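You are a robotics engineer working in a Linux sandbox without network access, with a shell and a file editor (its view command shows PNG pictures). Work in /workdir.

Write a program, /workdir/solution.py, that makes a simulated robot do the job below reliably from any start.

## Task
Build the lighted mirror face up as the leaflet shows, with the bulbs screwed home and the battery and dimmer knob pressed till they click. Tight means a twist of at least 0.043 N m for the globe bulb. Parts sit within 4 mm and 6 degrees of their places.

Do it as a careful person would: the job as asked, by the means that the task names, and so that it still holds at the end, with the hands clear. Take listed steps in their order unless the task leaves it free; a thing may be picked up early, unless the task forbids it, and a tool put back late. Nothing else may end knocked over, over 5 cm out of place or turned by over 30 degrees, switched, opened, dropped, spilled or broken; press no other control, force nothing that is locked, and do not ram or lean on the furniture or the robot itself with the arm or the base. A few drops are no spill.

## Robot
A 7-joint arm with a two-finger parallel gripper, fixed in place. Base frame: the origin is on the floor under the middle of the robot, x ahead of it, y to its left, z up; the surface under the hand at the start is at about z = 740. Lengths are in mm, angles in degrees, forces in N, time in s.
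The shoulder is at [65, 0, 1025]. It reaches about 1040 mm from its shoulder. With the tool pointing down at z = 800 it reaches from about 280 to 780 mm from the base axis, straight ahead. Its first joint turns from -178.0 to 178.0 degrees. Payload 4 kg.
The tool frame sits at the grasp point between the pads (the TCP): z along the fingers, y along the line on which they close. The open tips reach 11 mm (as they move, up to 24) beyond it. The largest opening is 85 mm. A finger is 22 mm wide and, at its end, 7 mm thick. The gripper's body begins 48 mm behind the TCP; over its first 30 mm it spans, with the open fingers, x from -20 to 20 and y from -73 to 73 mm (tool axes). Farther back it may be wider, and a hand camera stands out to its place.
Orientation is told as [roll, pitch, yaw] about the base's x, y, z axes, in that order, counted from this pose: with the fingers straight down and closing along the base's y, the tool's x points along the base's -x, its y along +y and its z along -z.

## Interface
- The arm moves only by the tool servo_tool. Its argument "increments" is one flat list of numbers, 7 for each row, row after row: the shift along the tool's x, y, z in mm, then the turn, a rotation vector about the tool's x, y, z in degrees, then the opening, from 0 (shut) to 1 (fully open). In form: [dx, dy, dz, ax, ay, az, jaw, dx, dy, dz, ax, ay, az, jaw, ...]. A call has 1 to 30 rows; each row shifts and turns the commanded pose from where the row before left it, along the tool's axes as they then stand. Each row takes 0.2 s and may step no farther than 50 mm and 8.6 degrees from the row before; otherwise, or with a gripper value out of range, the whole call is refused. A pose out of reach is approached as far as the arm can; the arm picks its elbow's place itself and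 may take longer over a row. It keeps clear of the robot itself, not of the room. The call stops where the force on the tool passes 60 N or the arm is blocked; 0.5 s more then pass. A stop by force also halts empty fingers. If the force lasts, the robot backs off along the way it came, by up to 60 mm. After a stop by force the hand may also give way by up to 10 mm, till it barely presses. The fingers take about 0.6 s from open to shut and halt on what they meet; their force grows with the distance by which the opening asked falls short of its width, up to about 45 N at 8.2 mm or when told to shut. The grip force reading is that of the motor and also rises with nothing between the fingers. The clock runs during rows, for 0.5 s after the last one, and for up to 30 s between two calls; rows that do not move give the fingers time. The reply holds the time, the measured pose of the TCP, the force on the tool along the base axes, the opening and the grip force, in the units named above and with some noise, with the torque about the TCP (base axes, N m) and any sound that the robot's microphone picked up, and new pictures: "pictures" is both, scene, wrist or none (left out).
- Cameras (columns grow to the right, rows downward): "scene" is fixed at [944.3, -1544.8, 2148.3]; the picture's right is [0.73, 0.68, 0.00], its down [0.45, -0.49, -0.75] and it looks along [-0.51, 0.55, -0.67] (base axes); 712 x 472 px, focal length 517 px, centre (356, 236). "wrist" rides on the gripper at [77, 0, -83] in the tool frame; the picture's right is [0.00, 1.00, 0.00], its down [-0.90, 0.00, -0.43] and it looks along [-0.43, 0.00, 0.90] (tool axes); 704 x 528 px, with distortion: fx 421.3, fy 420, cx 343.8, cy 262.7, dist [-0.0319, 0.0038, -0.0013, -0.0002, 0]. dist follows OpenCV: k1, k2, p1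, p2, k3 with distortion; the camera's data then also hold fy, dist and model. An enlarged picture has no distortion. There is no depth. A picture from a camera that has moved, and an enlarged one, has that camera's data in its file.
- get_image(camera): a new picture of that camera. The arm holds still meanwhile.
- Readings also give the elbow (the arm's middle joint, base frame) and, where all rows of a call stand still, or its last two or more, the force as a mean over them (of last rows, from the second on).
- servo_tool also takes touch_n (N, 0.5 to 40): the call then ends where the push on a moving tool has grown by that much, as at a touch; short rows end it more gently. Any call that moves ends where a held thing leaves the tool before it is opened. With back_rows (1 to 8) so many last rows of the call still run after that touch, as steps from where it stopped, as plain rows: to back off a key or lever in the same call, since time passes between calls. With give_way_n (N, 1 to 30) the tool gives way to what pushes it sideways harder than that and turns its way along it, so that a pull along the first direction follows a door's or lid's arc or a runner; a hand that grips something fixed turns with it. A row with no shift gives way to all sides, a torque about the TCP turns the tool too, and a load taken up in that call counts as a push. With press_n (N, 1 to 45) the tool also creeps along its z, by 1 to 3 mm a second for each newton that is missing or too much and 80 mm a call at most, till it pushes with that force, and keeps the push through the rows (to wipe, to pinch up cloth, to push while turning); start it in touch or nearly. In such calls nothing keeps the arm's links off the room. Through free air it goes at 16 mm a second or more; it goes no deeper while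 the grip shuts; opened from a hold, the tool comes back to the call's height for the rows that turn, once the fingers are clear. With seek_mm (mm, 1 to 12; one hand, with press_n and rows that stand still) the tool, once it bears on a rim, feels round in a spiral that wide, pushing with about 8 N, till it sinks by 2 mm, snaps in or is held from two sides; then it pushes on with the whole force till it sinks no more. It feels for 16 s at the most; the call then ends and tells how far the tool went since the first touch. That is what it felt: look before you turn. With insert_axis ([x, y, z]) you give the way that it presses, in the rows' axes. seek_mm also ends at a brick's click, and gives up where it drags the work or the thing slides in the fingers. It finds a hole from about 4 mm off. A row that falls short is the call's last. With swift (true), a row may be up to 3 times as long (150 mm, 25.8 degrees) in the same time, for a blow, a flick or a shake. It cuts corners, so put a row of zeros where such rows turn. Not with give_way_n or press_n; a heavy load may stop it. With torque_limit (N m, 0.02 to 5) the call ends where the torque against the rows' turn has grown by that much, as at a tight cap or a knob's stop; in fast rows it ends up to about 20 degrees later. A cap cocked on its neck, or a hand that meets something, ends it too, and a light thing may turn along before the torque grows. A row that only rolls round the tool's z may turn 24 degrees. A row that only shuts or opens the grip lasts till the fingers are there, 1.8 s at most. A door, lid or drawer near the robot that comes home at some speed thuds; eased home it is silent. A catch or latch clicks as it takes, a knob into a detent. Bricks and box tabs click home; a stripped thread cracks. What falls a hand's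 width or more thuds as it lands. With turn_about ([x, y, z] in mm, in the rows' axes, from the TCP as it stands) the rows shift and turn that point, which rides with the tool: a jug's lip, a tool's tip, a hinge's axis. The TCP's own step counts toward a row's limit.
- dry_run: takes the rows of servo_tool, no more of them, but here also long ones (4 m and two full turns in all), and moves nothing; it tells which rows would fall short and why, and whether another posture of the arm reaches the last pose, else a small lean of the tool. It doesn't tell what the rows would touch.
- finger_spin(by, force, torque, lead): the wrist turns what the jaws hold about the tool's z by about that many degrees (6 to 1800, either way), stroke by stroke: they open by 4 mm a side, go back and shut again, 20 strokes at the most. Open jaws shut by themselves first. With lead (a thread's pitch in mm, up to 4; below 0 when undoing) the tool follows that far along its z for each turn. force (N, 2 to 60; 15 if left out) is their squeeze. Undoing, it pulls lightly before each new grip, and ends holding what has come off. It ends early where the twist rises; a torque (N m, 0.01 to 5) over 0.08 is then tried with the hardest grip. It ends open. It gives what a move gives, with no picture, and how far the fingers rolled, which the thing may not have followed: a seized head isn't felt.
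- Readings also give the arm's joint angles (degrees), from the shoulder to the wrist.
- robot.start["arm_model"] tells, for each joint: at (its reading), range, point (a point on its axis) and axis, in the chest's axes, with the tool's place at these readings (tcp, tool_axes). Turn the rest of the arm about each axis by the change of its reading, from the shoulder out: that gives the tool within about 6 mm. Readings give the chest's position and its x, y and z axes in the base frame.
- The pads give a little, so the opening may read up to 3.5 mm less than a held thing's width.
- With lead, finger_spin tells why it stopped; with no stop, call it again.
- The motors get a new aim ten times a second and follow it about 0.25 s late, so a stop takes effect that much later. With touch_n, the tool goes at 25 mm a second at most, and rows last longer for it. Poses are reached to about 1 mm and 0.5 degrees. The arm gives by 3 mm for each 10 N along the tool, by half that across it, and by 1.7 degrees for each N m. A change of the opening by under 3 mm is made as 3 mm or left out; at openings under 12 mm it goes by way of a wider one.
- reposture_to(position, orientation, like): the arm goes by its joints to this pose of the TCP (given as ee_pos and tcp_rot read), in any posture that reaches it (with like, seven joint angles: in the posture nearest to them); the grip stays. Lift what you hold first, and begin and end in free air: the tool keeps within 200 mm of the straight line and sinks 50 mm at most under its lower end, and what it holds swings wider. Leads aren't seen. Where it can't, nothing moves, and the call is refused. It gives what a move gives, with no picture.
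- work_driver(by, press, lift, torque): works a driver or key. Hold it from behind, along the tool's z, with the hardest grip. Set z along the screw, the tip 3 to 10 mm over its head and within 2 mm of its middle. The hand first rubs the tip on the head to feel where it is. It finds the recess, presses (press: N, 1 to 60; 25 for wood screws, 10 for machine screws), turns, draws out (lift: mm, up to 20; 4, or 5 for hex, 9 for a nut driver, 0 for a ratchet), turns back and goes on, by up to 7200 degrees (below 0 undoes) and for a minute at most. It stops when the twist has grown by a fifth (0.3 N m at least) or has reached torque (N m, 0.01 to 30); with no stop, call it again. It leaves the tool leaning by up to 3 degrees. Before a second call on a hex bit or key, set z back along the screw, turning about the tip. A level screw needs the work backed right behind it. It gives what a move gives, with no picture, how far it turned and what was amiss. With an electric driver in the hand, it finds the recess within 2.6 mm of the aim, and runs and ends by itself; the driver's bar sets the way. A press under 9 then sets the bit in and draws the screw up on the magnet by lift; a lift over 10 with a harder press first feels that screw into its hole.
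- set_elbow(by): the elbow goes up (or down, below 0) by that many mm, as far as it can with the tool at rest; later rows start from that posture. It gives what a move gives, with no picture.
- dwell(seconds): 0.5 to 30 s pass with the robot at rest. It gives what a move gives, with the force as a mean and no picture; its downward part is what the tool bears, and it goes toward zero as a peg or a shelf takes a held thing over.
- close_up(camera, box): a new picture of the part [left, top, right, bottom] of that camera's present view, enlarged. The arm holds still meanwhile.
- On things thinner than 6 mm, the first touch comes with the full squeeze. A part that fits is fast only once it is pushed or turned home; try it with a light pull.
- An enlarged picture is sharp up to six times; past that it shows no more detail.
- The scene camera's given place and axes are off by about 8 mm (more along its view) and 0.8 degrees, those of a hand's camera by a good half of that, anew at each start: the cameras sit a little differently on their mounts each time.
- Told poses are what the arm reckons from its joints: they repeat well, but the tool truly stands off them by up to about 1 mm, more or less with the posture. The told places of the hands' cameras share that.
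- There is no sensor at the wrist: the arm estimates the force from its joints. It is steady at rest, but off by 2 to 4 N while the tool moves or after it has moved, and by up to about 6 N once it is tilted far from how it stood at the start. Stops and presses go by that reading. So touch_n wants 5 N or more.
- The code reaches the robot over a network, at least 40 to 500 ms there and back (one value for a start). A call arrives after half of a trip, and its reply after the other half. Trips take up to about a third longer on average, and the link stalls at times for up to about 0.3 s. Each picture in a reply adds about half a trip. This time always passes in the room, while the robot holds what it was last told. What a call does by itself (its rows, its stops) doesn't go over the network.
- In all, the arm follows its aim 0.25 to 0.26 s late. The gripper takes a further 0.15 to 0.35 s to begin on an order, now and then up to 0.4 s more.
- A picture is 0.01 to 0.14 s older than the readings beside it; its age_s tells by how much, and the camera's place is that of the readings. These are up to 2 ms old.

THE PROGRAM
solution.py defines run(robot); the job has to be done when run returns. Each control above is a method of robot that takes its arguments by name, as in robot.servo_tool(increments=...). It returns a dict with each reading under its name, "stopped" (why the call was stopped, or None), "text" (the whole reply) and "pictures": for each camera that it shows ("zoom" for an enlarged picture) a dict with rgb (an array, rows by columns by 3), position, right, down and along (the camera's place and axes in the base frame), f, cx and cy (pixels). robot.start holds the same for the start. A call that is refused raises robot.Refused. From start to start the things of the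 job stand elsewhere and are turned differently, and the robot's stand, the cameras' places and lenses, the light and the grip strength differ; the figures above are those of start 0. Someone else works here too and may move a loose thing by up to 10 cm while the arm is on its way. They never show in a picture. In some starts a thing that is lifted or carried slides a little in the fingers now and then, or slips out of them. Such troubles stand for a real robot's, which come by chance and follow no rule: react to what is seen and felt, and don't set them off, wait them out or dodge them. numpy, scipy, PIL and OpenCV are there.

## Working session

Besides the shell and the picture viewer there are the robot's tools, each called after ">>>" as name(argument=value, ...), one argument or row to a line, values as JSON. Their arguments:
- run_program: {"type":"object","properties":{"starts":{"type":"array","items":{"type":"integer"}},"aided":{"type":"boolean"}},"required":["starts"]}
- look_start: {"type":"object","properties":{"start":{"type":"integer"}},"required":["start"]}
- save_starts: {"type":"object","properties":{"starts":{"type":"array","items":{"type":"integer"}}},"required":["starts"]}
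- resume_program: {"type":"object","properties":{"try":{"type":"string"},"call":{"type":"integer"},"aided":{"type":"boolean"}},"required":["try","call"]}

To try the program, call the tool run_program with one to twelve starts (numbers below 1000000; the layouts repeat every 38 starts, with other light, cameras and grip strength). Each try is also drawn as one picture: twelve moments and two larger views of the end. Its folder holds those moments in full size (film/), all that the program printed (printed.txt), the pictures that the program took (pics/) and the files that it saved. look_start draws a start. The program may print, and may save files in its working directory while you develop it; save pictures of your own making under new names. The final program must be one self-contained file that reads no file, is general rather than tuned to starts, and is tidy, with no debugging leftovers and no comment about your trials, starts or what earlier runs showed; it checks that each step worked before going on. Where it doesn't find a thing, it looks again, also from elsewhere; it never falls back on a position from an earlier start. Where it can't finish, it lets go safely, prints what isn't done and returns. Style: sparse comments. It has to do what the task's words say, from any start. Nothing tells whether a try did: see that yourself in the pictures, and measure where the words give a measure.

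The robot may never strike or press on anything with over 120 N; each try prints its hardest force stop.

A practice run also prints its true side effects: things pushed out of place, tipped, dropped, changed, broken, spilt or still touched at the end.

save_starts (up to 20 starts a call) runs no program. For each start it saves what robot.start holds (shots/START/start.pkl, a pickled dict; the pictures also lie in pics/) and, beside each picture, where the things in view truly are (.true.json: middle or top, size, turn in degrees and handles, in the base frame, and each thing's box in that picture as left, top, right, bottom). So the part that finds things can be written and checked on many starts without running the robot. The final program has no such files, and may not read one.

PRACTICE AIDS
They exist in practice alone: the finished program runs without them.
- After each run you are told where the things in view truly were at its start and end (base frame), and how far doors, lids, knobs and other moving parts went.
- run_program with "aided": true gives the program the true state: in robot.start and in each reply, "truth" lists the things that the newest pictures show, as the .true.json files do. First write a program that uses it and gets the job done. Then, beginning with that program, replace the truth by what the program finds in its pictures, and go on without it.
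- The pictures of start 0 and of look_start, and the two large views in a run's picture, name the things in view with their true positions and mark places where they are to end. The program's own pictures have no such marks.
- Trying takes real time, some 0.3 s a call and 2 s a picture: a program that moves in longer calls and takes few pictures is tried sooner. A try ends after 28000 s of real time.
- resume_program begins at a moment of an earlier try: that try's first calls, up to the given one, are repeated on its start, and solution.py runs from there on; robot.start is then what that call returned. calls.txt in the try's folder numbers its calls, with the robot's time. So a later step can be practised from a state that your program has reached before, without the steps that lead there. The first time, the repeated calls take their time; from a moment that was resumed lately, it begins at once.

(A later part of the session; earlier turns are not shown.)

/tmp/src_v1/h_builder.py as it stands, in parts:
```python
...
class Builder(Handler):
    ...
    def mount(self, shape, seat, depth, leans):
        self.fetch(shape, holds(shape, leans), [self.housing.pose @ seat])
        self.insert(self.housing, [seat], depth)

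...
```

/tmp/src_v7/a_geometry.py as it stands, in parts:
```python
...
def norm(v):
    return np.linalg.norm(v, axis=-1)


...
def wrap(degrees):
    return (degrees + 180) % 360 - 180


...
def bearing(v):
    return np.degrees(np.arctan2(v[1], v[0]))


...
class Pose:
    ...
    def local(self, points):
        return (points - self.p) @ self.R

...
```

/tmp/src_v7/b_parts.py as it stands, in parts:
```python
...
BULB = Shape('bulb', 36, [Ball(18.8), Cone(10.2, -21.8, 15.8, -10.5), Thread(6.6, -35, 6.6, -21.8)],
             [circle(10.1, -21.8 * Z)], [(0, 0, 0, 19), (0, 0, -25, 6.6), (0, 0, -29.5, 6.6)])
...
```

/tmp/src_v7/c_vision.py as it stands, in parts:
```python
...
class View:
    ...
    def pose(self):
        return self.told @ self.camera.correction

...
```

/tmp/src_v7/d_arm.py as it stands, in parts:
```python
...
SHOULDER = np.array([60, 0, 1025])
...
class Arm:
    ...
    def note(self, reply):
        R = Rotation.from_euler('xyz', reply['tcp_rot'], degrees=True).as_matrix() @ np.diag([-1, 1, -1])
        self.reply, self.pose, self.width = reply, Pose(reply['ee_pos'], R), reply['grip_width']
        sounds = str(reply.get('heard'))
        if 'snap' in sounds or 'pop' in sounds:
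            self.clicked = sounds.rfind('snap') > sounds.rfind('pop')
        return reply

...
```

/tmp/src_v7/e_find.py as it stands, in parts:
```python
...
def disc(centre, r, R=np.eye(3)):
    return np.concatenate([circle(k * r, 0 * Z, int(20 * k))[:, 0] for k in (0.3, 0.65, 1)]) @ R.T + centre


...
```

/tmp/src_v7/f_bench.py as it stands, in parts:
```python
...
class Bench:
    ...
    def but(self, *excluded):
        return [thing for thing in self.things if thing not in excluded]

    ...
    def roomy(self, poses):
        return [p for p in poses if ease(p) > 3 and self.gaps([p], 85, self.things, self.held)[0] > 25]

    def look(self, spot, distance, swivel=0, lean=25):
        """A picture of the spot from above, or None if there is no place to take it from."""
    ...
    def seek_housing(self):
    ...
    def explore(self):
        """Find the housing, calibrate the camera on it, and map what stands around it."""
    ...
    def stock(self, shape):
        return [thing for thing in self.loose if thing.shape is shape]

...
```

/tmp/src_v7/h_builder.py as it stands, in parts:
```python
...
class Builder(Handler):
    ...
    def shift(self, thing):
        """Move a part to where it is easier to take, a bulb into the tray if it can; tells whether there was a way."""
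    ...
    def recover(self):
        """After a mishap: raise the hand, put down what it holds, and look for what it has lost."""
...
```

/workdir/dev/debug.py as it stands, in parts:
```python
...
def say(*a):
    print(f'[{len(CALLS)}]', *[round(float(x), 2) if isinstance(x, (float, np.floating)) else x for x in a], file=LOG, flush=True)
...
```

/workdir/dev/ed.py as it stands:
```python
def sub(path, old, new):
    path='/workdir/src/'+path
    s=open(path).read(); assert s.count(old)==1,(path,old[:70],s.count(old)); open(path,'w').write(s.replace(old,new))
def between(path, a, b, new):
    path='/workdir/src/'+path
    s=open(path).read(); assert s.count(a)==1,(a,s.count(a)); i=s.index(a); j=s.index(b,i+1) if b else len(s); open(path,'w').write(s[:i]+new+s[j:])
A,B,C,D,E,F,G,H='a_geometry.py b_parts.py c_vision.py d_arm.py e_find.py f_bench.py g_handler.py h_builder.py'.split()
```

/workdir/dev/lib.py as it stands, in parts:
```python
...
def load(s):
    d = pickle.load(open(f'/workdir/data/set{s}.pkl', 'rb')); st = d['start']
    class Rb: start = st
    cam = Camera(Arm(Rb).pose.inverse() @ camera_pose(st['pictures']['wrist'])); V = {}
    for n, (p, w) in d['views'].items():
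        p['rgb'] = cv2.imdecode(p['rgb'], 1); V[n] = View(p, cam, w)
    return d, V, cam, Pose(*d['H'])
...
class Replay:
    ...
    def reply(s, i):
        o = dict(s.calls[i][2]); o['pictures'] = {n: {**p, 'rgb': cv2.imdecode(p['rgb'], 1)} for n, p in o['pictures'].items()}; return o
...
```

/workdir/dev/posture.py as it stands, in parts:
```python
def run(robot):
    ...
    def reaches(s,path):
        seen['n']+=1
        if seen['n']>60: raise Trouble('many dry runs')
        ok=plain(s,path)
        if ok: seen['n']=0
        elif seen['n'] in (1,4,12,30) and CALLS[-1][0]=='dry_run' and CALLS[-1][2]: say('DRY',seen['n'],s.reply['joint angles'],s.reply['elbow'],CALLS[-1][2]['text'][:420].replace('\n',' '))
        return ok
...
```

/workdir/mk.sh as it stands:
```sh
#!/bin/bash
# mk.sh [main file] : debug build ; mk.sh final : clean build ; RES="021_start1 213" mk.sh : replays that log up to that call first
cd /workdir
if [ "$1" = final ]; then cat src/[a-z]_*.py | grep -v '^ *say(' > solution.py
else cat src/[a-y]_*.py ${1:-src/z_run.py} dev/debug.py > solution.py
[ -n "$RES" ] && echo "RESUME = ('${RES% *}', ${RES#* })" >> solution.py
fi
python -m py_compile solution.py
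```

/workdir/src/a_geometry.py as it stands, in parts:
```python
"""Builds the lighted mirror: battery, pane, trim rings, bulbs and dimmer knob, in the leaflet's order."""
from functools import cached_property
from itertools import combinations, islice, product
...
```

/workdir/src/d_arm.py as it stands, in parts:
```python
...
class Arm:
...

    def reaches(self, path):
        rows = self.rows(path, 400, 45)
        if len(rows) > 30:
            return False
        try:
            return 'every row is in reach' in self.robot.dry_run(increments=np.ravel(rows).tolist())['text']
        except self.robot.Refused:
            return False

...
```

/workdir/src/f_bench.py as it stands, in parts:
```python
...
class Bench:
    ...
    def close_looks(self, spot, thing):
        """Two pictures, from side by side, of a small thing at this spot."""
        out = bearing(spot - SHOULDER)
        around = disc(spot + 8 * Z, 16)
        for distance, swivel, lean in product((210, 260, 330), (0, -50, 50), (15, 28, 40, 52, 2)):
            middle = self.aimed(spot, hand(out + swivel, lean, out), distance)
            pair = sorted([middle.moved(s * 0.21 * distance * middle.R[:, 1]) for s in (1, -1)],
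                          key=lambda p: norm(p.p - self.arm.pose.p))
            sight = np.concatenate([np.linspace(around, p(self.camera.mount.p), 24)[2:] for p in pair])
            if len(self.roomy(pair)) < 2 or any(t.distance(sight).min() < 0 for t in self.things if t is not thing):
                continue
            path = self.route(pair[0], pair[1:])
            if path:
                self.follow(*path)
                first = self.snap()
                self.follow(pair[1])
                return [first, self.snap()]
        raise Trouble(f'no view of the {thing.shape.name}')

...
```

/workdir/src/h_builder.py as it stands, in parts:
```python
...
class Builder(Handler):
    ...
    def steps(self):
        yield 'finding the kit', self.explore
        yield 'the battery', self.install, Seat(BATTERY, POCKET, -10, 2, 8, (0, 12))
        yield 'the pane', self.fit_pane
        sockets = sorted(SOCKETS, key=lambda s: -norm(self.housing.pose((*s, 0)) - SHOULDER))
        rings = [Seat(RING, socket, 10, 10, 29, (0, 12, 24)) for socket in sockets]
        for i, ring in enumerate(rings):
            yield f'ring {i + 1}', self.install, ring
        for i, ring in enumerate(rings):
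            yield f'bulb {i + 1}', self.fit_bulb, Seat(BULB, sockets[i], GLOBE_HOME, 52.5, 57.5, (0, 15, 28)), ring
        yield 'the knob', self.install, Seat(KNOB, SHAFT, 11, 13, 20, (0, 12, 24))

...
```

```bash
cd /workdir; cat > /tmp/e1.py <<'E'
exec(open('/workdir/dev/ed.py').read())
sub(A,"from functools import cached_property","from contextlib import suppress\nfrom functools import cached_property")
sub(D,'''    def reaches(self, path):''','''    def untwist(self):
        """If the elbow stands swung aside, bring it upright where the hand is, with the camera on the far side."""
        out = bearing(self.pose.p - SHOULDER)
        if abs(self.reply['joint angles'][2]) > 25:
            with suppress(self.robot.Refused):
                self.note(self.robot.reposture_to(position=self.pose.p.tolist(), orientation=[0, 0, wrap(out + 180)],
                                                  like=[out, 15, 0, 85, 0, 80, 0]))
            say('untwisted', self.reply['joint angles'], self.pose.p, self.reply['stopped'])

    def reaches(self, path):''')
sub(H,"        yield 'finding the kit', self.explore\n","        yield 'readying the arm', self.arm.untwist\n        yield 'finding the kit', self.explore\n")
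sub(F,'''        """Two pictures, from side by side, of a small thing at this spot."""
        out = bearing(spot - SHOULDER)
        around = disc(spot + 8 * Z, 16)
        for distance, swivel, lean in product((210, 260, 330), (0, -50, 50), (15, 28, 40, 52, 2)):
''','''        """Two pictures, from side by side, of a small thing at this spot: of all of it if possible, else of some."""
        out, demands = bearing(spot - SHOULDER), [(16, 0), (3, 0), (3, -15)]
        for (radius, clearance), distance, swivel, lean in product(demands, (210, 260, 330), (0, -50, 50), (15, 28, 40, 52, 2)):
''')
sub(F,'''            sight = np.concatenate([np.linspace(around, p(self.camera.mount.p), 24)[2:] for p in pair])
            if len(self.roomy(pair)) < 2 or any(t.distance(sight).min() < 0 for t in self.things if t is not thing):
''','''            sight = np.concatenate([np.linspace(disc(spot + 8 * Z, radius), p(self.camera.mount.p), 24)[2:] for p in pair])
            if len(self.roomy(pair)) < 2 or any(t.distance(sight).min() < clearance for t in self.but(thing)):
''')
E
python /tmp/e1.py; grep -n "def disc" -A4 src/*.py
cat > dev/quick.py <<'E'
def run(robot):
    b=Builder(robot); say(b.arm.reply['joint angles']); twisted=abs(b.arm.reply['joint angles'][2])>25
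    b.arm.untwist(); say(b.arm.reply['text'][:400].replace('\n',' '))
    if twisted:
        b.housing,first=b.seek_housing(); say(b.arm.reply['joint angles']); b.things=[b.housing]
        for st in (300, 80, 12), (290, 20, 35), (280, -30, 0), (300, -85, 20):
            say(bool(b.look(b.housing.pose.p,*st)),b.arm.reply['joint angles'])
        return
    b.explore()
    bulb=min(b.stock(BULB),key=lambda t:norm(b.frame.local(t.pose.p)[:2]-(227,177)))
    for k in range(4):
        bulb=min(b.stock(BULB),key=lambda t:norm(b.frame.local(t.pose.p)[:2]-(227,177)))
        if b.frame.local(bulb.pose.p)[1]<100: break
        try: say('SHIFTED',bool(b.shift(bulb)))
        except Trouble as t: say('TROUBLE',t); b.recover()
E
./mk.sh dev/quick.py; grep -h "real time" runs/03[5-7]*/log.txt | tail -5
```

```text
src/e_find.py:24:def disc(centre, r, R=np.eye(3)):
src/e_find.py-25-    return np.concatenate([circle(k * r, 0 * Z, int(20 * k))[:, 0] for k in (0.3, 0.65, 1)]) @ R.T + centre
src/e_find.py-26-
src/e_find.py-27-
src/e_find.py-28-def find_housing(view, level):
[594] real time 3195.62 cpu 97.81
[730] real time 3394.53 cpu 137.48
[521] real time 2957.78 cpu 93.68
[497] real time 2978.65 cpu 88.21
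[843] real time 3353.92 cpu 103.4
```

>>> run_program(
  starts=[130,128,132],
  aided=true,
)

```text
start 130: the program ran to its end; ended at 197 s after 111 calls; force stops 0; side effects: none; picture: runs/054_start130/film.png
truly, at the start (base frame, mm): mirror housing middle [330.0, 612.0, 777.0], turned -45.0 degrees; mirror pane middle [103.0, 803.0, 771.0], turned -45.0 degrees; trim ring middle [395.0, 413.0, 753.0], turned -179.0 degrees; trim ring middle [459.0, 384.0, 753.0], turned -45.0 degrees; trim ring middle [507.0, 336.0, 753.0], turned -45.0 degrees; trim ring middle [326.0, 398.0, 753.0], turned -119.0 degrees; trim ring middle [356.0, 351.0, 753.0], turned 51.0 degrees; trim ring middle [488.0, 238.0, 753.0], turned 177.0 degrees; battery pack middle [243.0, 483.0, 754.0], turned -45.0 degrees; globe bulb middle [423.0, 436.0, 762.0], turned -116.0 degrees; globe bulb middle [510.0, 432.0, 775.0], turned -45.0 degrees; globe bulb middle [589.0, 340.0, 762.0], turned -124.0 degrees; globe bulb middle [510.0, 531.0, 775.0], turned -45.0 degrees; globe bulb middle [614.0, 579.0, 756.0], turned -55.0 degrees; globe bulb middle [656.0, 444.0, 761.0], turned 82.0 degrees; black dimmer knob middle [168.0, 519.0, 754.0], turned -16.0 degrees
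truly, at the end (base frame, mm): mirror housing middle [330.0, 612.0, 777.0], turned -45.0 degrees; mirror pane middle [103.0, 803.0, 771.0], turned -45.0 degrees; trim ring middle [395.0, 413.0, 753.0], turned -179.0 degrees; trim ring middle [459.0, 384.0, 753.0], turned -45.0 degrees; trim ring middle [507.0, 336.0, 753.0], turned -45.0 degrees; trim ring middle [326.0, 398.0, 753.0], turned -119.0 degrees; trim ring middle [356.0, 351.0, 753.0], turned 51.0 degrees; trim ring middle [488.0, 238.0, 753.0], turned 177.0 degrees; battery pack middle [243.0, 483.0, 754.0], turned -45.0 degrees; globe bulb middle [423.0, 436.0, 762.0], turned -116.0 degrees; globe bulb middle [510.0, 432.0, 775.0], turned -45.0 degrees; globe bulb middle [589.0, 340.0, 762.0], turned -124.0 degrees; globe bulb middle [510.0, 531.0, 775.0], turned -44.0 degrees; globe bulb middle [617.0, 538.0, 756.0], turned 68.0 degrees; globe bulb middle [656.0, 444.0, 761.0], turned 82.0 degrees; black dimmer knob middle [168.0, 519.0, 754.0], turned -16.0 degrees

start 128: the program ran to its end; ended at 38 s after 31 calls; force stops 0; side effects: none; picture: runs/054_start128/film.png
truly, at the start (base frame, mm): mirror housing middle [365.0, 515.0, 777.0], turned -45.0 degrees; mirror pane middle [139.0, 708.0, 771.0], turned -45.0 degrees; trim ring middle [343.0, 357.0, 753.0], turned 49.0 degrees; trim ring middle [515.0, 270.0, 753.0], turned 103.0 degrees; trim ring middle [551.0, 171.0, 753.0], turned 19.0 degrees; trim ring middle [381.0, 299.0, 753.0], turned -140.0 degrees; trim ring middle [465.0, 180.0, 753.0], turned 112.0 degrees; trim ring middle [699.0, 317.0, 753.0], turned 52.0 degrees; battery pack middle [248.0, 413.0, 754.0], turned -144.0 degrees; globe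 bulb middle [495.0, 384.0, 775.0], turned -45.0 degrees; globe bulb middle [544.0, 334.0, 775.0], turned -45.0 degrees; globe bulb middle [614.0, 246.0, 762.0], turned 28.0 degrees; globe bulb middle [666.0, 432.0, 756.0], turned 1.0 degrees; globe bulb middle [594.0, 383.0, 775.0], turned -45.0 degrees; globe bulb middle [435.0, 254.0, 762.0], turned -104.0 degrees
truly, at the end (base frame, mm): mirror housing middle [365.0, 515.0, 777.0], turned -45.0 degrees; mirror pane middle [139.0, 708.0, 771.0], turned -45.0 degrees; trim ring middle [343.0, 357.0, 753.0], turned 49.0 degrees; trim ring middle [515.0, 270.0, 753.0], turned 103.0 degrees; trim ring middle [551.0, 171.0, 753.0], turned 19.0 degrees; trim ring middle [381.0, 299.0, 753.0], turned -140.0 degrees; trim ring middle [465.0, 180.0, 753.0], turned 112.0 degrees; trim ring middle [699.0, 317.0, 753.0], turned 52.0 degrees; battery pack middle [248.0, 413.0, 754.0], turned -144.0 degrees; globe bulb middle [495.0, 384.0, 775.0], turned -45.0 degrees; globe bulb middle [544.0, 334.0, 775.0], turned -45.0 degrees; globe bulb middle [614.0, 246.0, 762.0], turned 28.0 degrees; globe bulb middle [666.0, 432.0, 756.0], turned 1.0 degrees; globe bulb middle [594.0, 383.0, 775.0], turned -45.0 degrees; globe bulb middle [435.0, 254.0, 762.0], turned -104.0 degrees; black dimmer knob middle [167.0, 484.0, 754.0], turned 170.0 degrees

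start 132: the program ran to its end; ended at 28 s after 16 calls; force stops 0; side effects: none; picture: runs/054_start132/film.png
truly, at the start (base frame, mm): mirror housing middle [471.0, 471.0, 777.0], turned -45.0 degrees; mirror pane middle [245.0, 662.0, 771.0], turned -45.0 degrees; trim ring middle [403.0, 256.0, 750.0], turned 107.0 degrees; trim ring middle [617.0, 235.0, 753.0], turned -39.0 degrees; trim ring middle [530.0, 231.0, 753.0], turned 142.0 degrees; trim ring middle [541.0, 114.0, 750.0], turned 7.0 degrees; trim ring middle [673.0, 150.0, 753.0], turned 129.0 degrees; trim ring middle [617.0, 98.0, 753.0], turned 140.0 degrees; battery pack middle [384.0, 342.0, 754.0], turned -45.0 degrees; globe bulb middle [602.0, 340.0, 775.0], turned -45.0 degrees; globe bulb middle [651.0, 291.0, 775.0], turned -45.0 degrees; globe bulb middle [723.0, 205.0, 766.0], turned 3.0 degrees; globe bulb middle [793.0, 260.0, 762.0], turned 150.0 degrees; globe bulb middle [701.0, 340.0, 775.0], turned -45.0 degrees; globe bulb middle [750.0, 291.0, 775.0], turned -45.0 degrees
truly, at the end (base frame, mm): mirror housing middle [471.0, 471.0, 777.0], turned -45.0 degrees; mirror pane middle [245.0, 662.0, 771.0], turned -45.0 degrees; trim ring middle [403.0, 256.0, 750.0], turned 107.0 degrees; trim ring middle [617.0, 235.0, 753.0], turned -39.0 degrees; trim ring middle [530.0, 231.0, 753.0], turned 142.0 degrees; trim ring middle [541.0, 114.0, 750.0], turned 7.0 degrees; trim ring middle [673.0, 150.0, 753.0], turned 129.0 degrees; trim ring middle [617.0, 98.0, 753.0], turned 140.0 degrees; battery pack middle [384.0, 342.0, 754.0], turned -45.0 degrees; globe bulb middle [602.0, 340.0, 775.0], turned -45.0 degrees; globe bulb middle [651.0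, 291.0, 775.0], turned -45.0 degrees; globe bulb middle [723.0, 205.0, 766.0], turned 3.0 degrees; globe bulb middle [793.0, 260.0, 762.0], turned 150.0 degrees; globe bulb middle [701.0, 340.0, 775.0], turned -45.0 degrees; globe bulb middle [750.0, 291.0, 775.0], turned -45.0 degrees; black dimmer knob middle [287.0, 462.0, 754.0], turned -133.0 degrees
```

```bash
cd /workdir; for s in 128 132 130; do echo == $s; grep -v "level " runs/054_start$s/log.txt | cut -c1-330; done
```

```text
== 128
[0] [-43.6, 41.2, -93.9, 86.5, 41.3, 95.2, 132.9]
[1] untwisted [4.4, 12.4, -0.4, 88.1, -0.2, 79.3, 0.5] [ 458.5   35.6 1068.5] None
[1] clock: 7.5 ee_pos: [458.5, 35.6, 1068.5] tcp_rot: [-0.3, 0.1, -174.7] wrist_force: [-0.3, 0.6, 0.0] moment: [-0.01, 0.19, -0.05] grip_width: 85.3 gripper_force: 0.0 joint angles: [4.4, 12.4, -0.4, 88.1, -0.2, 79.3, 0.5] elbow: [150.9, 2.0, 1435.9] chest position: [-0.0, -0.1, 1024.8] chest axes: [[1.0, 0.0, 0.0], [0.0, 1.0, 
[19] [35.9, 21.5, -25.7, 90.2, 15.2, 46.2, -12.1]
[22] True [36.7, 35.1, -43.9, 79.9, 29.7, 63.4, 56.0]
[25] True [46.4, 15.2, -17.0, 120.7, 29.7, 11.0, -9.6]
[28] True [53.2, 46.8, -14.5, 50.4, 10.5, 84.1, -34.8]
[31] True [53.8, 20.8, -3.9, 97.4, 0.7, 41.5, -82.8]
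[31] real time 28.94 cpu 2.58
== 132
[0] [123.1, -43.8, 79.5, 89.6, 43.3, 97.6, 139.3]
[1] untwisted [-4.3, 12.4, 0.0, 88.1, 0.0, 79.5, 0.1] [ 458.4  -28.7 1068.4] None
[1] clock: 7.8 ee_pos: [458.4, -28.7, 1068.4] tcp_rot: [0.0, -0.1, 175.8] wrist_force: [-1.3, -0.3, 0.1] moment: [0.07, -0.15, 0.02] grip_width: 85.1 gripper_force: 0.0 joint angles: [-4.3, 12.4, 0.0, 88.1, 0.0, 79.5, 0.1] elbow: [150.1, -12.1, 1436.1] chest position: [0.0, -0.0, 1024.7] chest axes: [[1.0, 0.0, 0.0], [0.0, 1.0, 
[4] [23.8, 7.6, -23.2, 107.1, 5.4, 41.0, -4.8]
[7] True [30.3, 37.0, -38.4, 74.0, 27.1, 65.1, 59.4]
[10] True [38.6, 17.7, -14.2, 116.0, 25.0, 13.0, -4.6]
[13] True [45.6, 50.6, -8.2, 41.3, 6.2, 88.3, -31.9]
[16] True [48.1, 23.7, 2.5, 91.8, -2.9, 44.6, -80.5]
[16] real time 18.48 cpu 1.04
== 130
[0] [93.4, 23.1, -8.3, 82.4, 3.4, 74.8, 78.1]
[0] clock: 0.0 ee_pos: [-13.4, 459.4, 1020.5] tcp_rot: [-0.1, 0.0, 0.0] wrist_force: [0.0, 0.0, 0.0] moment: [0.0, 0.0, 0.0] grip_width: 85.2 gripper_force: 0.0 joint angles: [93.4, 23.1, -8.3, 82.4, 3.4, 74.8, 78.1] elbow: [55.9, 163.9, 1412.1] chest position: [-0.1, 0.1, 1024.8] chest axes: [[1.0, 0.0, 0.0], [0.0, 1.0, 0.0], [
[9] housing [328.89 615.04 785.36] -45.41
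[21] calibrated 0.76 [329.48 611.65 785.97] [ 2.45  0.01 -0.68] [-0.21  0.04 -0.4 ]
[42] tray 0.75 [254.7   35.26  21.64] [-0.07  0.09  0.06]
[42] leaflet 0.78 [  7.71 145.95   2.28] [-0.33  1.51  1.02]
[42] pane 0.86 [-294.91  -25.16   32.55] [0.06 0.01 0.04]
[42] found battery@[  30 -153   15] t0/0 err[-0.4 -0.8  0.6] yaw0.1
[42] found bulb@[378  -1  25] t68/68 err[ 0.5 -0.5  0.3] bulb@[356 108  24] t63/64 err[-0.5 -0.9  0.2] bulb@[183 -60  25] t69/67 err[-0.6 -0.5  0.5] bulb@[255   0  43] t0/0 err[-0.3 -0.3  0.2] bulb@[185  70  43] t0/0 err[-0.2 -0.2  0. ] bulb@[225 186  18] t70/68 err[ 0.2  0.2 -0.4]
[42] found ring@[ 377 -153   12] t0/0 err[-0.2 -0.7 -0.3] ring@[ 204 -166   13] t0/0 err[ 0.4 -0.7  0. ] ring@[321 -70  12] t0/0 err[-0.2 -0.3 -0.6] ring@[ 149 -154   13] t0/0 err[-0.  -0.4  0.1] ring@[253 -70  13] t0/0 err[-0.2 -0.4 -0. ] ring@[187 -95  13] t0/0 err[-0.5 -0.5 -0. ]
[42] found knob@[ -48 -180   14] t0/0 err[ 0.5 -0.8  0.4]
[42] shift bulb@[225 186  18] t70/68 err[ 0.2  0.2 -0.4]
[47] inspected bulb@[225 185  18] t71/68 err[-0.2 -0.1 -0.8]
[48] drag [ 22.92 -32.78  -0.03] 30.0
[51] cupped [ 0.15 -0.48  1.16] None [-1.6, -0.6, 1.9]
[52] dragged [-0.01  0.75  4.7 ] None [-0.9, 0.3, 0.2]
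[59] inspected bulb@[233 167  20] t72/67 err[7.2 4.2 2.2]
[59] SHIFTED True
[59] shift bulb@[233 167  20] t72/67 err[7.2 4.2 2.2]
[64] inspected bulb@[232 172  18] t65/67 err[-0.8 -0.8 -1. ]
[65] drag [49.74 -5.13 -0.06] 30.0
[68] cupped [ 0.99 -0.82  2.52] None [-0.5, -0.8, 0.4]
[69] dragged [ 0.61 -1.41  5.88] None [-1.7, 0.6, -0.6]
[76] found bulb@[248 164  19] t66/67 err[-0.3 -0.4 -0.4]
[76] TROUBLE the bulb is not where it was
[77] shift bulb@[248 164  19] t66/67 err[-0.3 -0.4 -0.4]
[82] inspected bulb@[248 164  18] t65/67 err[-0.2 -0.2 -0.8]
[83] drag [ 26.37 -14.3   -0.03] 20.0
[86] cupped [ 0.29 -0.42  2.57] None [-2.1, -1.6, 2.6]
[87] dragged [ 3.   -1.8   0.69] None [-2.4, -0.5, 6.8]
[94] inspected bulb@[260 157  18] t66/68 err[ 0.1 -0.7 -0.8]
[94] SHIFTED True
[94] shift bulb@[260 157  18] t66/68 err[ 0.1 -0.7 -0.8]
[99] inspected bulb@[261 156  16] t68/68 err[ 0.  -1.  -2.6]
[102] pick bulb@[260 157  17] t69/68 err[-0.3 -0.2 -1.5] 0.87 moved [-0.26  0.89  0.94] lean 112.0 jaw 45.6 roll -49.36 ease 59.73
[110] inspected bulb@[260 157  19] t65/68 err[ 0.1 -0.5 -0.2]
[110] TROUBLE the fingers were stopped on their way to the bulb
[111] real time 225.02 cpu 111.86
```

```bash
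cd /workdir; ./mk.sh final; python /tmp/lint.py; cp solution.py dev/final_v8.py; cp solution.py /tmp/final_v8.py; rm -rf /tmp/src_v8; cp -r src /tmp/src_v8; diff /tmp/final_v7.py solution.py; awk 'length>130' solution.py | wc -l
```

```text
unused def run
unused var silhouette eye
unused var silhouette eye
883 128
1a2
> from contextlib import suppress
569a571,578
>     def untwist(self):
>         """If the elbow stands swung aside, bring it upright where the hand is, with the camera on the far side."""
>         out = bearing(self.pose.p - SHOULDER)
>         if abs(self.reply['joint angles'][2]) > 25:
>             with suppress(self.robot.Refused):
>                 self.note(self.robot.reposture_to(position=self.pose.p.tolist(), orientation=[0, 0, wrap(out + 180)],
>                                                   like=[out, 15, 0, 85, 0, 80, 0]))
> 
872,875c881,883
<         """Two pictures, from side by side, of a small thing at this spot."""
<         out = bearing(spot - SHOULDER)
<         around = disc(spot + 8 * Z, 16)
<         for distance, swivel, lean in product((210, 260, 330), (0, -50, 50), (15, 28, 40, 52, 2)):
---
>         """Two pictures, from side by side, of a small thing at this spot: of all of it if possible, else of some."""
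>         out, demands = bearing(spot - SHOULDER), [(16, 0), (3, 0), (3, -15)]
>         for (radius, clearance), distance, swivel, lean in product(demands, (210, 260, 330), (0, -50, 50), (15, 28, 40, 52, 2)):
879,880c887,888
<             sight = np.concatenate([np.linspace(around, p(self.camera.mount.p), 24)[2:] for p in pair])
<             if len(self.roomy(pair)) < 2 or any(t.distance(sight).min() < 0 for t in self.things if t is not thing):
---
>             sight = np.concatenate([np.linspace(disc(spot + 8 * Z, radius), p(self.camera.mount.p), 24)[2:] for p in pair])
>             if len(self.roomy(pair)) < 2 or any(t.distance(sight).min() < clearance for t in self.but(thing)):
1770a1779
>         yield 'readying the arm', self.arm.untwist
0
```

>>> run_program(
  starts=[168,170,166,138],
)

```text
start 168: the program ran to its end; ended at 1535 s after 767 calls; force stops 0; side effects: none; picture: runs/055_start168/film.png
truly, at the start (base frame, mm): mirror housing middle [330.0, 612.0, 777.0], turned -45.0 degrees; mirror pane middle [103.0, 803.0, 771.0], turned -45.0 degrees; trim ring middle [395.0, 413.0, 753.0], turned -179.0 degrees; trim ring middle [459.0, 384.0, 753.0], turned -45.0 degrees; trim ring middle [507.0, 336.0, 753.0], turned -45.0 degrees; trim ring middle [326.0, 398.0, 753.0], turned -119.0 degrees; trim ring middle [356.0, 351.0, 753.0], turned 51.0 degrees; trim ring middle [488.0, 238.0, 753.0], turned 177.0 degrees; battery pack middle [243.0, 483.0, 754.0], turned -45.0 degrees; globe bulb middle [423.0, 436.0, 762.0], turned -116.0 degrees; globe bulb middle [510.0, 432.0, 775.0], turned -45.0 degrees; globe bulb middle [589.0, 340.0, 762.0], turned -124.0 degrees; globe bulb middle [510.0, 531.0, 775.0],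 turned -45.0 degrees; globe bulb middle [614.0, 579.0, 756.0], turned -55.0 degrees; globe bulb middle [656.0, 444.0, 761.0], turned 82.0 degrees; black dimmer knob middle [168.0, 519.0, 754.0], turned -16.0 degrees
truly, at the end (base frame, mm): mirror housing middle [330.0, 611.0, 777.0], turned -45.0 degrees; mirror pane middle [330.0, 611.0, 787.0], turned -46.0 degrees; trim ring middle [208.0, 638.0, 796.0], turned -120.0 degrees; trim ring middle [404.0, 536.0, 796.0], turned 29.0 degrees; trim ring middle [355.0, 488.0, 796.0], turned 134.0 degrees; trim ring middle [256.0, 686.0, 796.0], turned -105.0 degrees; trim ring middle [305.0, 733.0, 796.0], turned 34.0 degrees; trim ring middle [453.0, 584.0, 796.0], turned -167.0 degrees; globe bulb middle [452.0, 584.0, 821.0], turned 139.0 degrees; globe bulb middle [305.0, 733.0, 821.0], turned 78.0 degrees; globe bulb middle [208.0, 638.0, 821.0], turned 170.0 degrees; globe bulb middle [256.0, 686.0, 821.0], turned -40.0 degrees; globe bulb middle [355.0, 488.0, 821.0], turned 147.0 degrees; globe bulb middle [404.0, 536.0, 821.0], turned -32.0 degrees; black dimmer knob middle [277.0, 559.0, 797.0], turned -40.0 degrees; project board middle [304.0, 587.0, 755.0], turned -45.0 degrees
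The mirror is built.

start 170: the program ran to its end; ended at 1466 s after 479 calls; force stops 0; side effects: none; picture: runs/055_start170/film.png
truly, at the start (base frame, mm): mirror housing middle [471.0, 471.0, 777.0], turned -45.0 degrees; mirror pane middle [245.0, 662.0, 771.0], turned -45.0 degrees; trim ring middle [403.0, 256.0, 750.0], turned 107.0 degrees; trim ring middle [617.0, 235.0, 753.0], turned -39.0 degrees; trim ring middle [530.0, 231.0, 753.0], turned 142.0 degrees; trim ring middle [541.0, 114.0, 750.0], turned 7.0 degrees; trim ring middle [673.0, 150.0, 753.0], turned 129.0 degrees; trim ring middle [617.0, 98.0, 753.0], turned 140.0 degrees; battery pack middle [384.0, 342.0, 754.0], turned -45.0 degrees; globe bulb middle [602.0, 340.0, 775.0], turned -45.0 degrees; globe bulb middle [651.0, 291.0, 775.0], turned -45.0 degrees; globe bulb middle [723.0, 205.0, 766.0], turned 3.0 degrees; globe bulb middle [793.0, 260.0, 762.0], turned 150.0 degrees; globe bulb middle [701.0, 340.0, 775.0], turned -45.0 degrees; globe bulb middle [750.0, 291.0, 775.0], turned -45.0 degrees; black dimmer knob middle [287.0, 462.0, 754.0], turned -133.0 degrees
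truly, at the end (base frame, mm): mirror housing middle [470.0, 469.0, 777.0], turned -45.0 degrees; mirror pane middle [470.0, 470.0, 787.0], turned -45.0 degrees; trim ring middle [445.0, 591.0, 796.0], turned -164.0 degrees; trim ring middle [348.0, 496.0, 796.0], turned 111.0 degrees; trim ring middle [396.0, 543.0, 796.0], turned -83.0 degrees; trim ring middle [593.0, 443.0, 796.0], turned 40.0 degrees; trim ring middle [497.0, 346.0, 796.0], turned -91.0 degrees; trim ring middle [544.0, 395.0, 796.0], turned -157.0 degrees; globe bulb middle [444.0, 591.0, 821.0], turned -43.0 degrees; globe bulb middle [592.0, 442.0, 821.0], turned -126.0 degrees; globe bulb middle [348.0, 495.0, 821.0], turned -78.0 degrees; globe bulb middle [496.0, 346.0, 821.0], turned -69.0 degrees; globe bulb middle [396.0, 543.0, 821.0], turned 0.0 degrees; globe bulb middle [544.0, 394.0, 821.0], turned 61.0 degrees; black dimmer knob middle [418.0, 416.0, 797.0], turned -178.0 degrees; project board middle [446.0, 446.0, 755.0], turned -45.0 degrees
The mirror is built.

start 166: the program ran to its end; ended at 1978 s after 806 calls; force stops 0; side effects: none; picture: runs/055_start166/film.png
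truly, at the start (base frame, mm): mirror housing middle [365.0, 515.0, 777.0], turned -45.0 degrees; mirror pane middle [139.0, 708.0, 771.0], turned -45.0 degrees; trim ring middle [343.0, 357.0, 753.0], turned 49.0 degrees; trim ring middle [515.0, 270.0, 753.0], turned 103.0 degrees; trim ring middle [551.0, 171.0, 753.0], turned 19.0 degrees; trim ring middle [381.0, 299.0, 753.0], turned -140.0 degrees; trim ring middle [465.0, 180.0, 753.0], turned 112.0 degrees; trim ring middle [699.0, 317.0, 753.0], turned 52.0 degrees; battery pack middle [248.0, 413.0, 754.0], turned -144.0 degrees; globe bulb middle [495.0, 384.0, 775.0], turned -45.0 degrees; globe bulb middle [544.0, 334.0, 775.0], turned -45.0 degrees; globe bulb middle [614.0, 246.0, 762.0], turned 28.0 degrees; globe bulb middle [666.0, 432.0, 756.0], turned 1.0 degrees; globe bulb middle [594.0, 383.0, 775.0], turned -45.0 degrees; globe bulb middle [435.0, 254.0, 762.0], turned -104.0 degrees; project board middle [340.0, 491.0, 755.0], turned -45.0 degrees
truly, at the end (base frame, mm): mirror housing middle [364.0, 516.0, 777.0], turned -47.0 degrees; mirror pane middle [362.0, 516.0, 787.0], turned -47.0 degrees; trim ring middle [291.0, 593.0, 796.0], turned 126.0 degrees; trim ring middle [241.0, 545.0, 796.0], turned -108.0 degrees; trim ring middle [436.0, 440.0, 796.0], turned 143.0 degrees; trim ring middle [486.0, 487.0, 796.0], turned -25.0 degrees; trim ring middle [387.0, 394.0, 796.0], turned -140.0 degrees; globe bulb middle [341.0, 639.0, 821.0], turned 44.0 degrees; globe bulb middle [485.0, 487.0, 821.0], turned -91.0 degrees; globe bulb middle [387.0, 393.0, 821.0], turned 60.0 degrees; globe bulb middle [242.0, 546.0, 821.0], turned -42.0 degrees; globe bulb middle [436.0,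 440.0, 821.0], turned 89.0 degrees; globe bulb middle [292.0, 592.0, 821.0], turned 25.0 degrees; black dimmer knob middle [310.0, 465.0, 797.0], turned 160.0 degrees; project board middle [340.0, 491.0, 755.0], turned -45.0 degrees; mirror leaflet middle [519.0, 704.0, 873.0], turned -47.0 degrees
The mirror is built.

start 138: the program ran to its end; ended at 1691 s after 690 calls; force stops 0; side effects: none; picture: runs/055_start138/film.png
truly, at the start (base frame, mm): mirror housing middle [388.0, 630.0, 777.0], turned -46.0 degrees; mirror pane middle [164.0, 823.0, 771.0], turned -46.0 degrees; trim ring middle [690.0, 351.0, 753.0], turned -72.0 degrees; trim ring middle [488.0, 416.0, 753.0], turned 148.0 degrees; trim ring middle [537.0, 338.0, 753.0], turned 54.0 degrees; trim ring middle [328.0, 457.0, 753.0], turned 170.0 degrees; trim ring middle [466.0, 352.0, 753.0], turned -46.0 degrees; trim ring middle [532.0, 255.0, 753.0], turned -168.0 degrees; battery pack middle [272.0, 526.0, 754.0], turned 74.0 degrees; globe bulb middle [465.0, 485.0, 762.0], turned 99.0 degrees; globe bulb middle [566.0, 447.0, 775.0], turned -46.0 degrees; globe bulb middle [615.0, 397.0, 775.0], turned -46.0 degrees; globe bulb middle [749.0, 570.0, 756.0], turned -69.0 degrees; globe bulb middle [616.0, 496.0, 775.0], turned -46.0 degrees; globe bulb middle [611.0, 326.0, 762.0], turned 27.0 degrees
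truly, at the end (base frame, mm): mirror housing middle [388.0, 628.0, 777.0], turned -46.0 degrees; mirror pane middle [388.0, 629.0, 787.0], turned -46.0 degrees; trim ring middle [412.0, 506.0, 796.0], turned 29.0 degrees; trim ring middle [462.0, 553.0, 796.0], turned -78.0 degrees; trim ring middle [266.0, 656.0, 796.0], turned 86.0 degrees; trim ring middle [510.0, 600.0, 796.0], turned -91.0 degrees; trim ring middle [316.0, 704.0, 796.0], turned -81.0 degrees; globe bulb middle [364.0, 751.0, 821.0], turned -79.0 degrees; globe bulb middle [315.0, 704.0, 821.0], turned 48.0 degrees; globe bulb middle [266.0, 657.0, 821.0], turned 30.0 degrees; globe bulb middle [412.0, 505.0, 821.0], turned -19.0 degrees; globe bulb middle [461.0, 553.0, 821.0], turned -165.0 degrees; globe bulb middle [510.0, 600.0, 821.0], turned -172.0 degrees; black dimmer knob middle [335.0, 577.0, 797.0], turned 19.0 degrees; project board middle [362.0, 605.0, 755.0], turned -46.0 degrees; mirror leaflet middle [531.0, 829.0, 873.0], turned -43.0 degrees
The mirror is built.
```

```bash
cd /workdir; cmp solution.py dev/final_v8.py && echo same; ls runs | tail -5; cat runs/055_start*/printed.txt
```

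```text
same
054_start132
055_start138
055_start166
055_start168
055_start170
The mirror is built.
The mirror is built.
The mirror is built.
The mirror is built.
```

View /workdir/runs/055_start166/film.png

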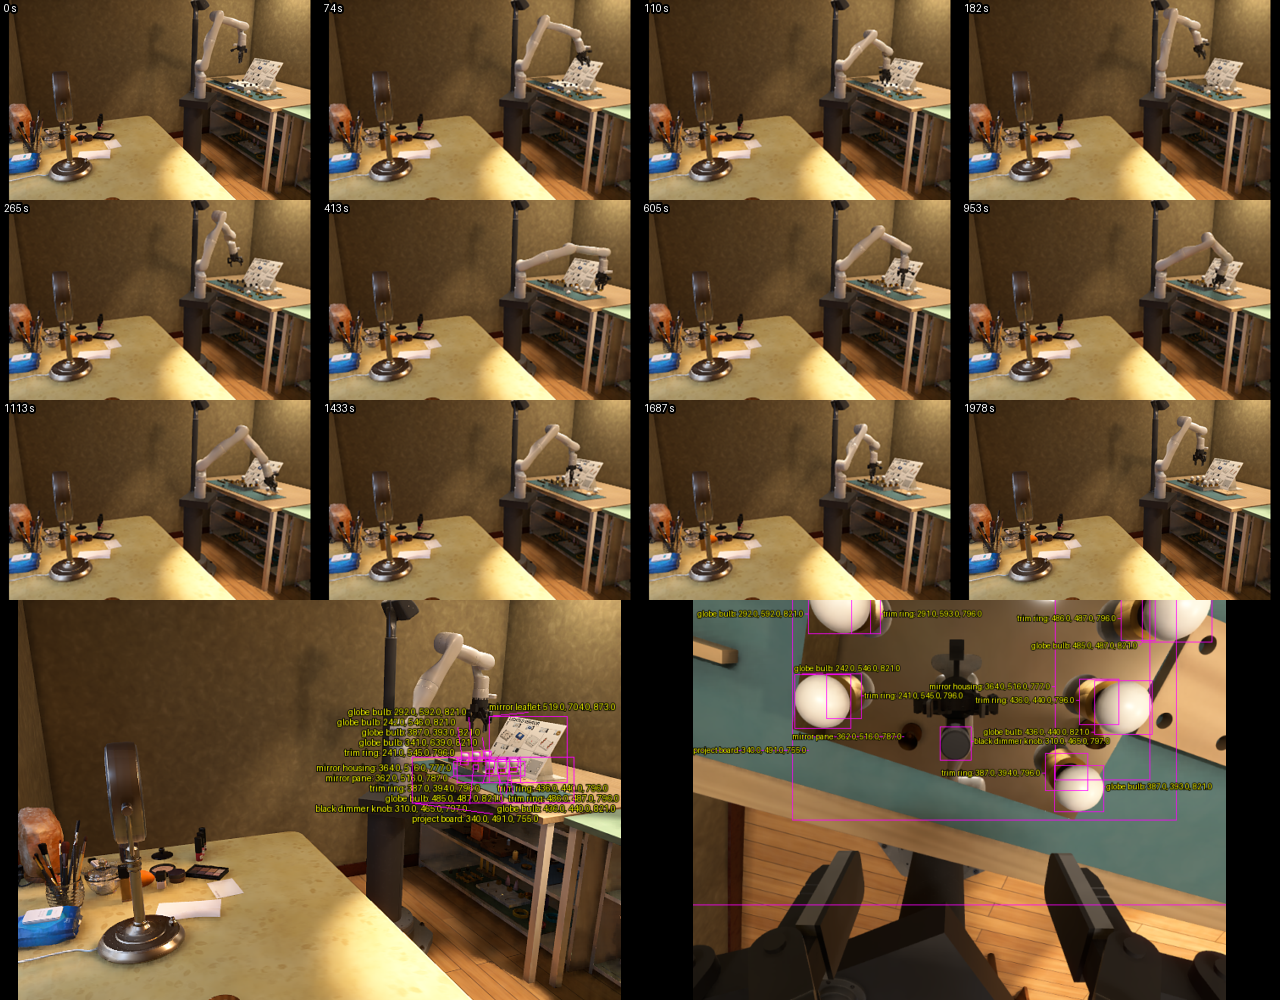

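View /workdir/runs/055_start138/film.png

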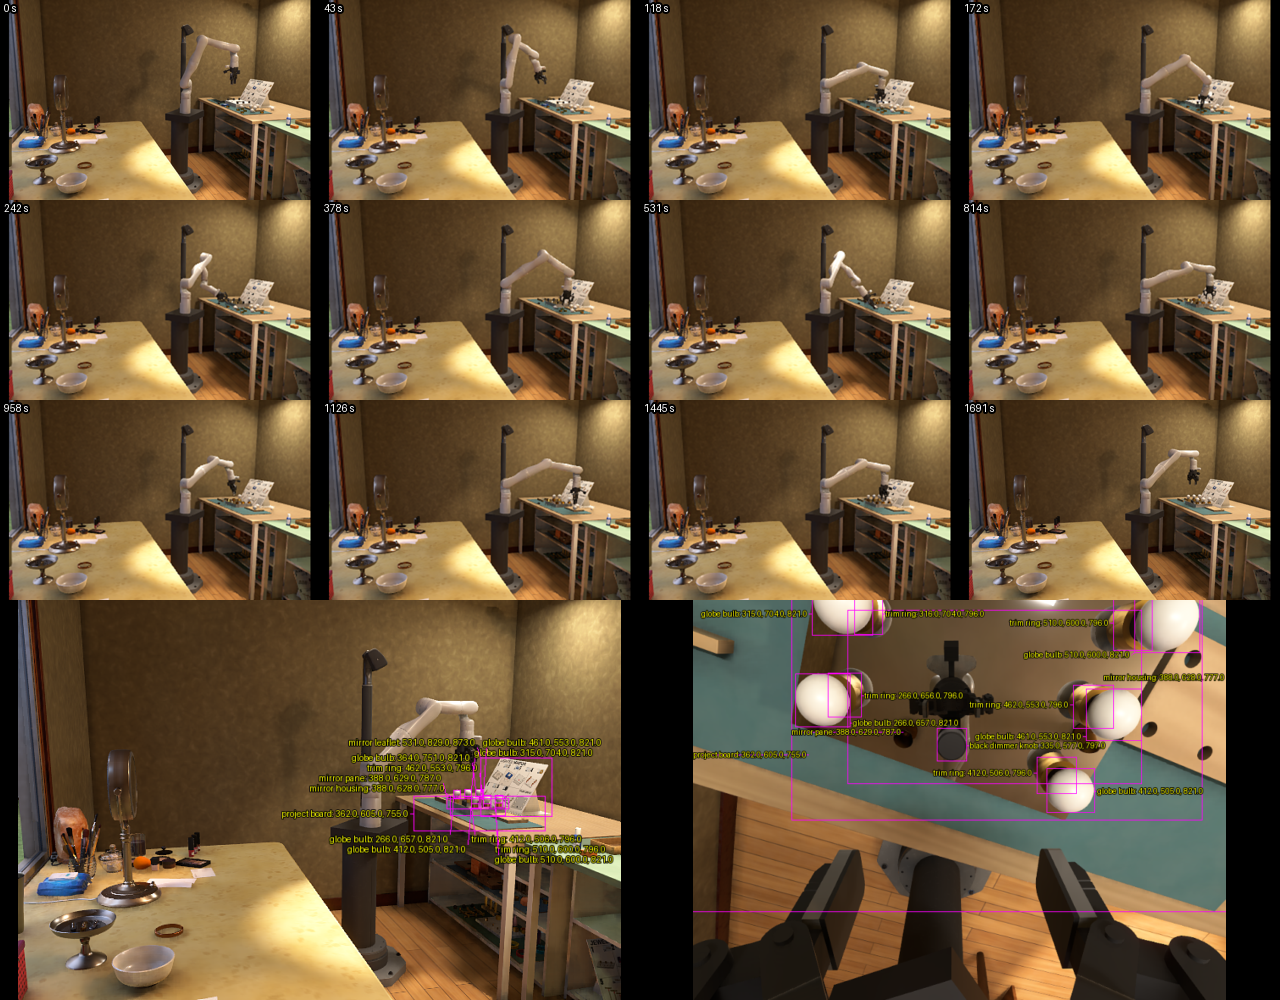

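```bash
cd /workdir; cat > /tmp/far.py <<'E'
import json,glob,cv2,numpy as np
out=[]
for run,p in (('055_start166',(341,639,800)),('055_start138',(364,751,800))):
    got=[]
    for f in sorted(glob.glob(f'runs/{run}/pics/*_wrist.json'))[::-1]:
        c=json.load(open(f)); d=np.array(p)-c['position']; z=d@c['along']
        if z<=0: continue
        u,v=c['cx']+c['f']*(d@c['right'])/z,c['cy']+c['f']*(d@c['down'])/z
        if 70<u<634 and 70<v<400 and z<420:
            im=cv2.imread(f[:-4]+'png')[int(v)-70:int(v)+70,int(u)-70:int(u)+70]; im=cv2.resize(im,(280,280),interpolation=cv2.INTER_CUBIC)
            cv2.putText(im,run[-3:]+' '+f.split('/')[-1][:3],(4,16),0,.55,(0,255,255),2); got.append(im)
        if len(got)==4: break
    out.append(np.hstack(got))
cv2.imwrite('/tmp/far.png',np.vstack(out))
E
python /tmp/far.py
```

```text
(no output)
```

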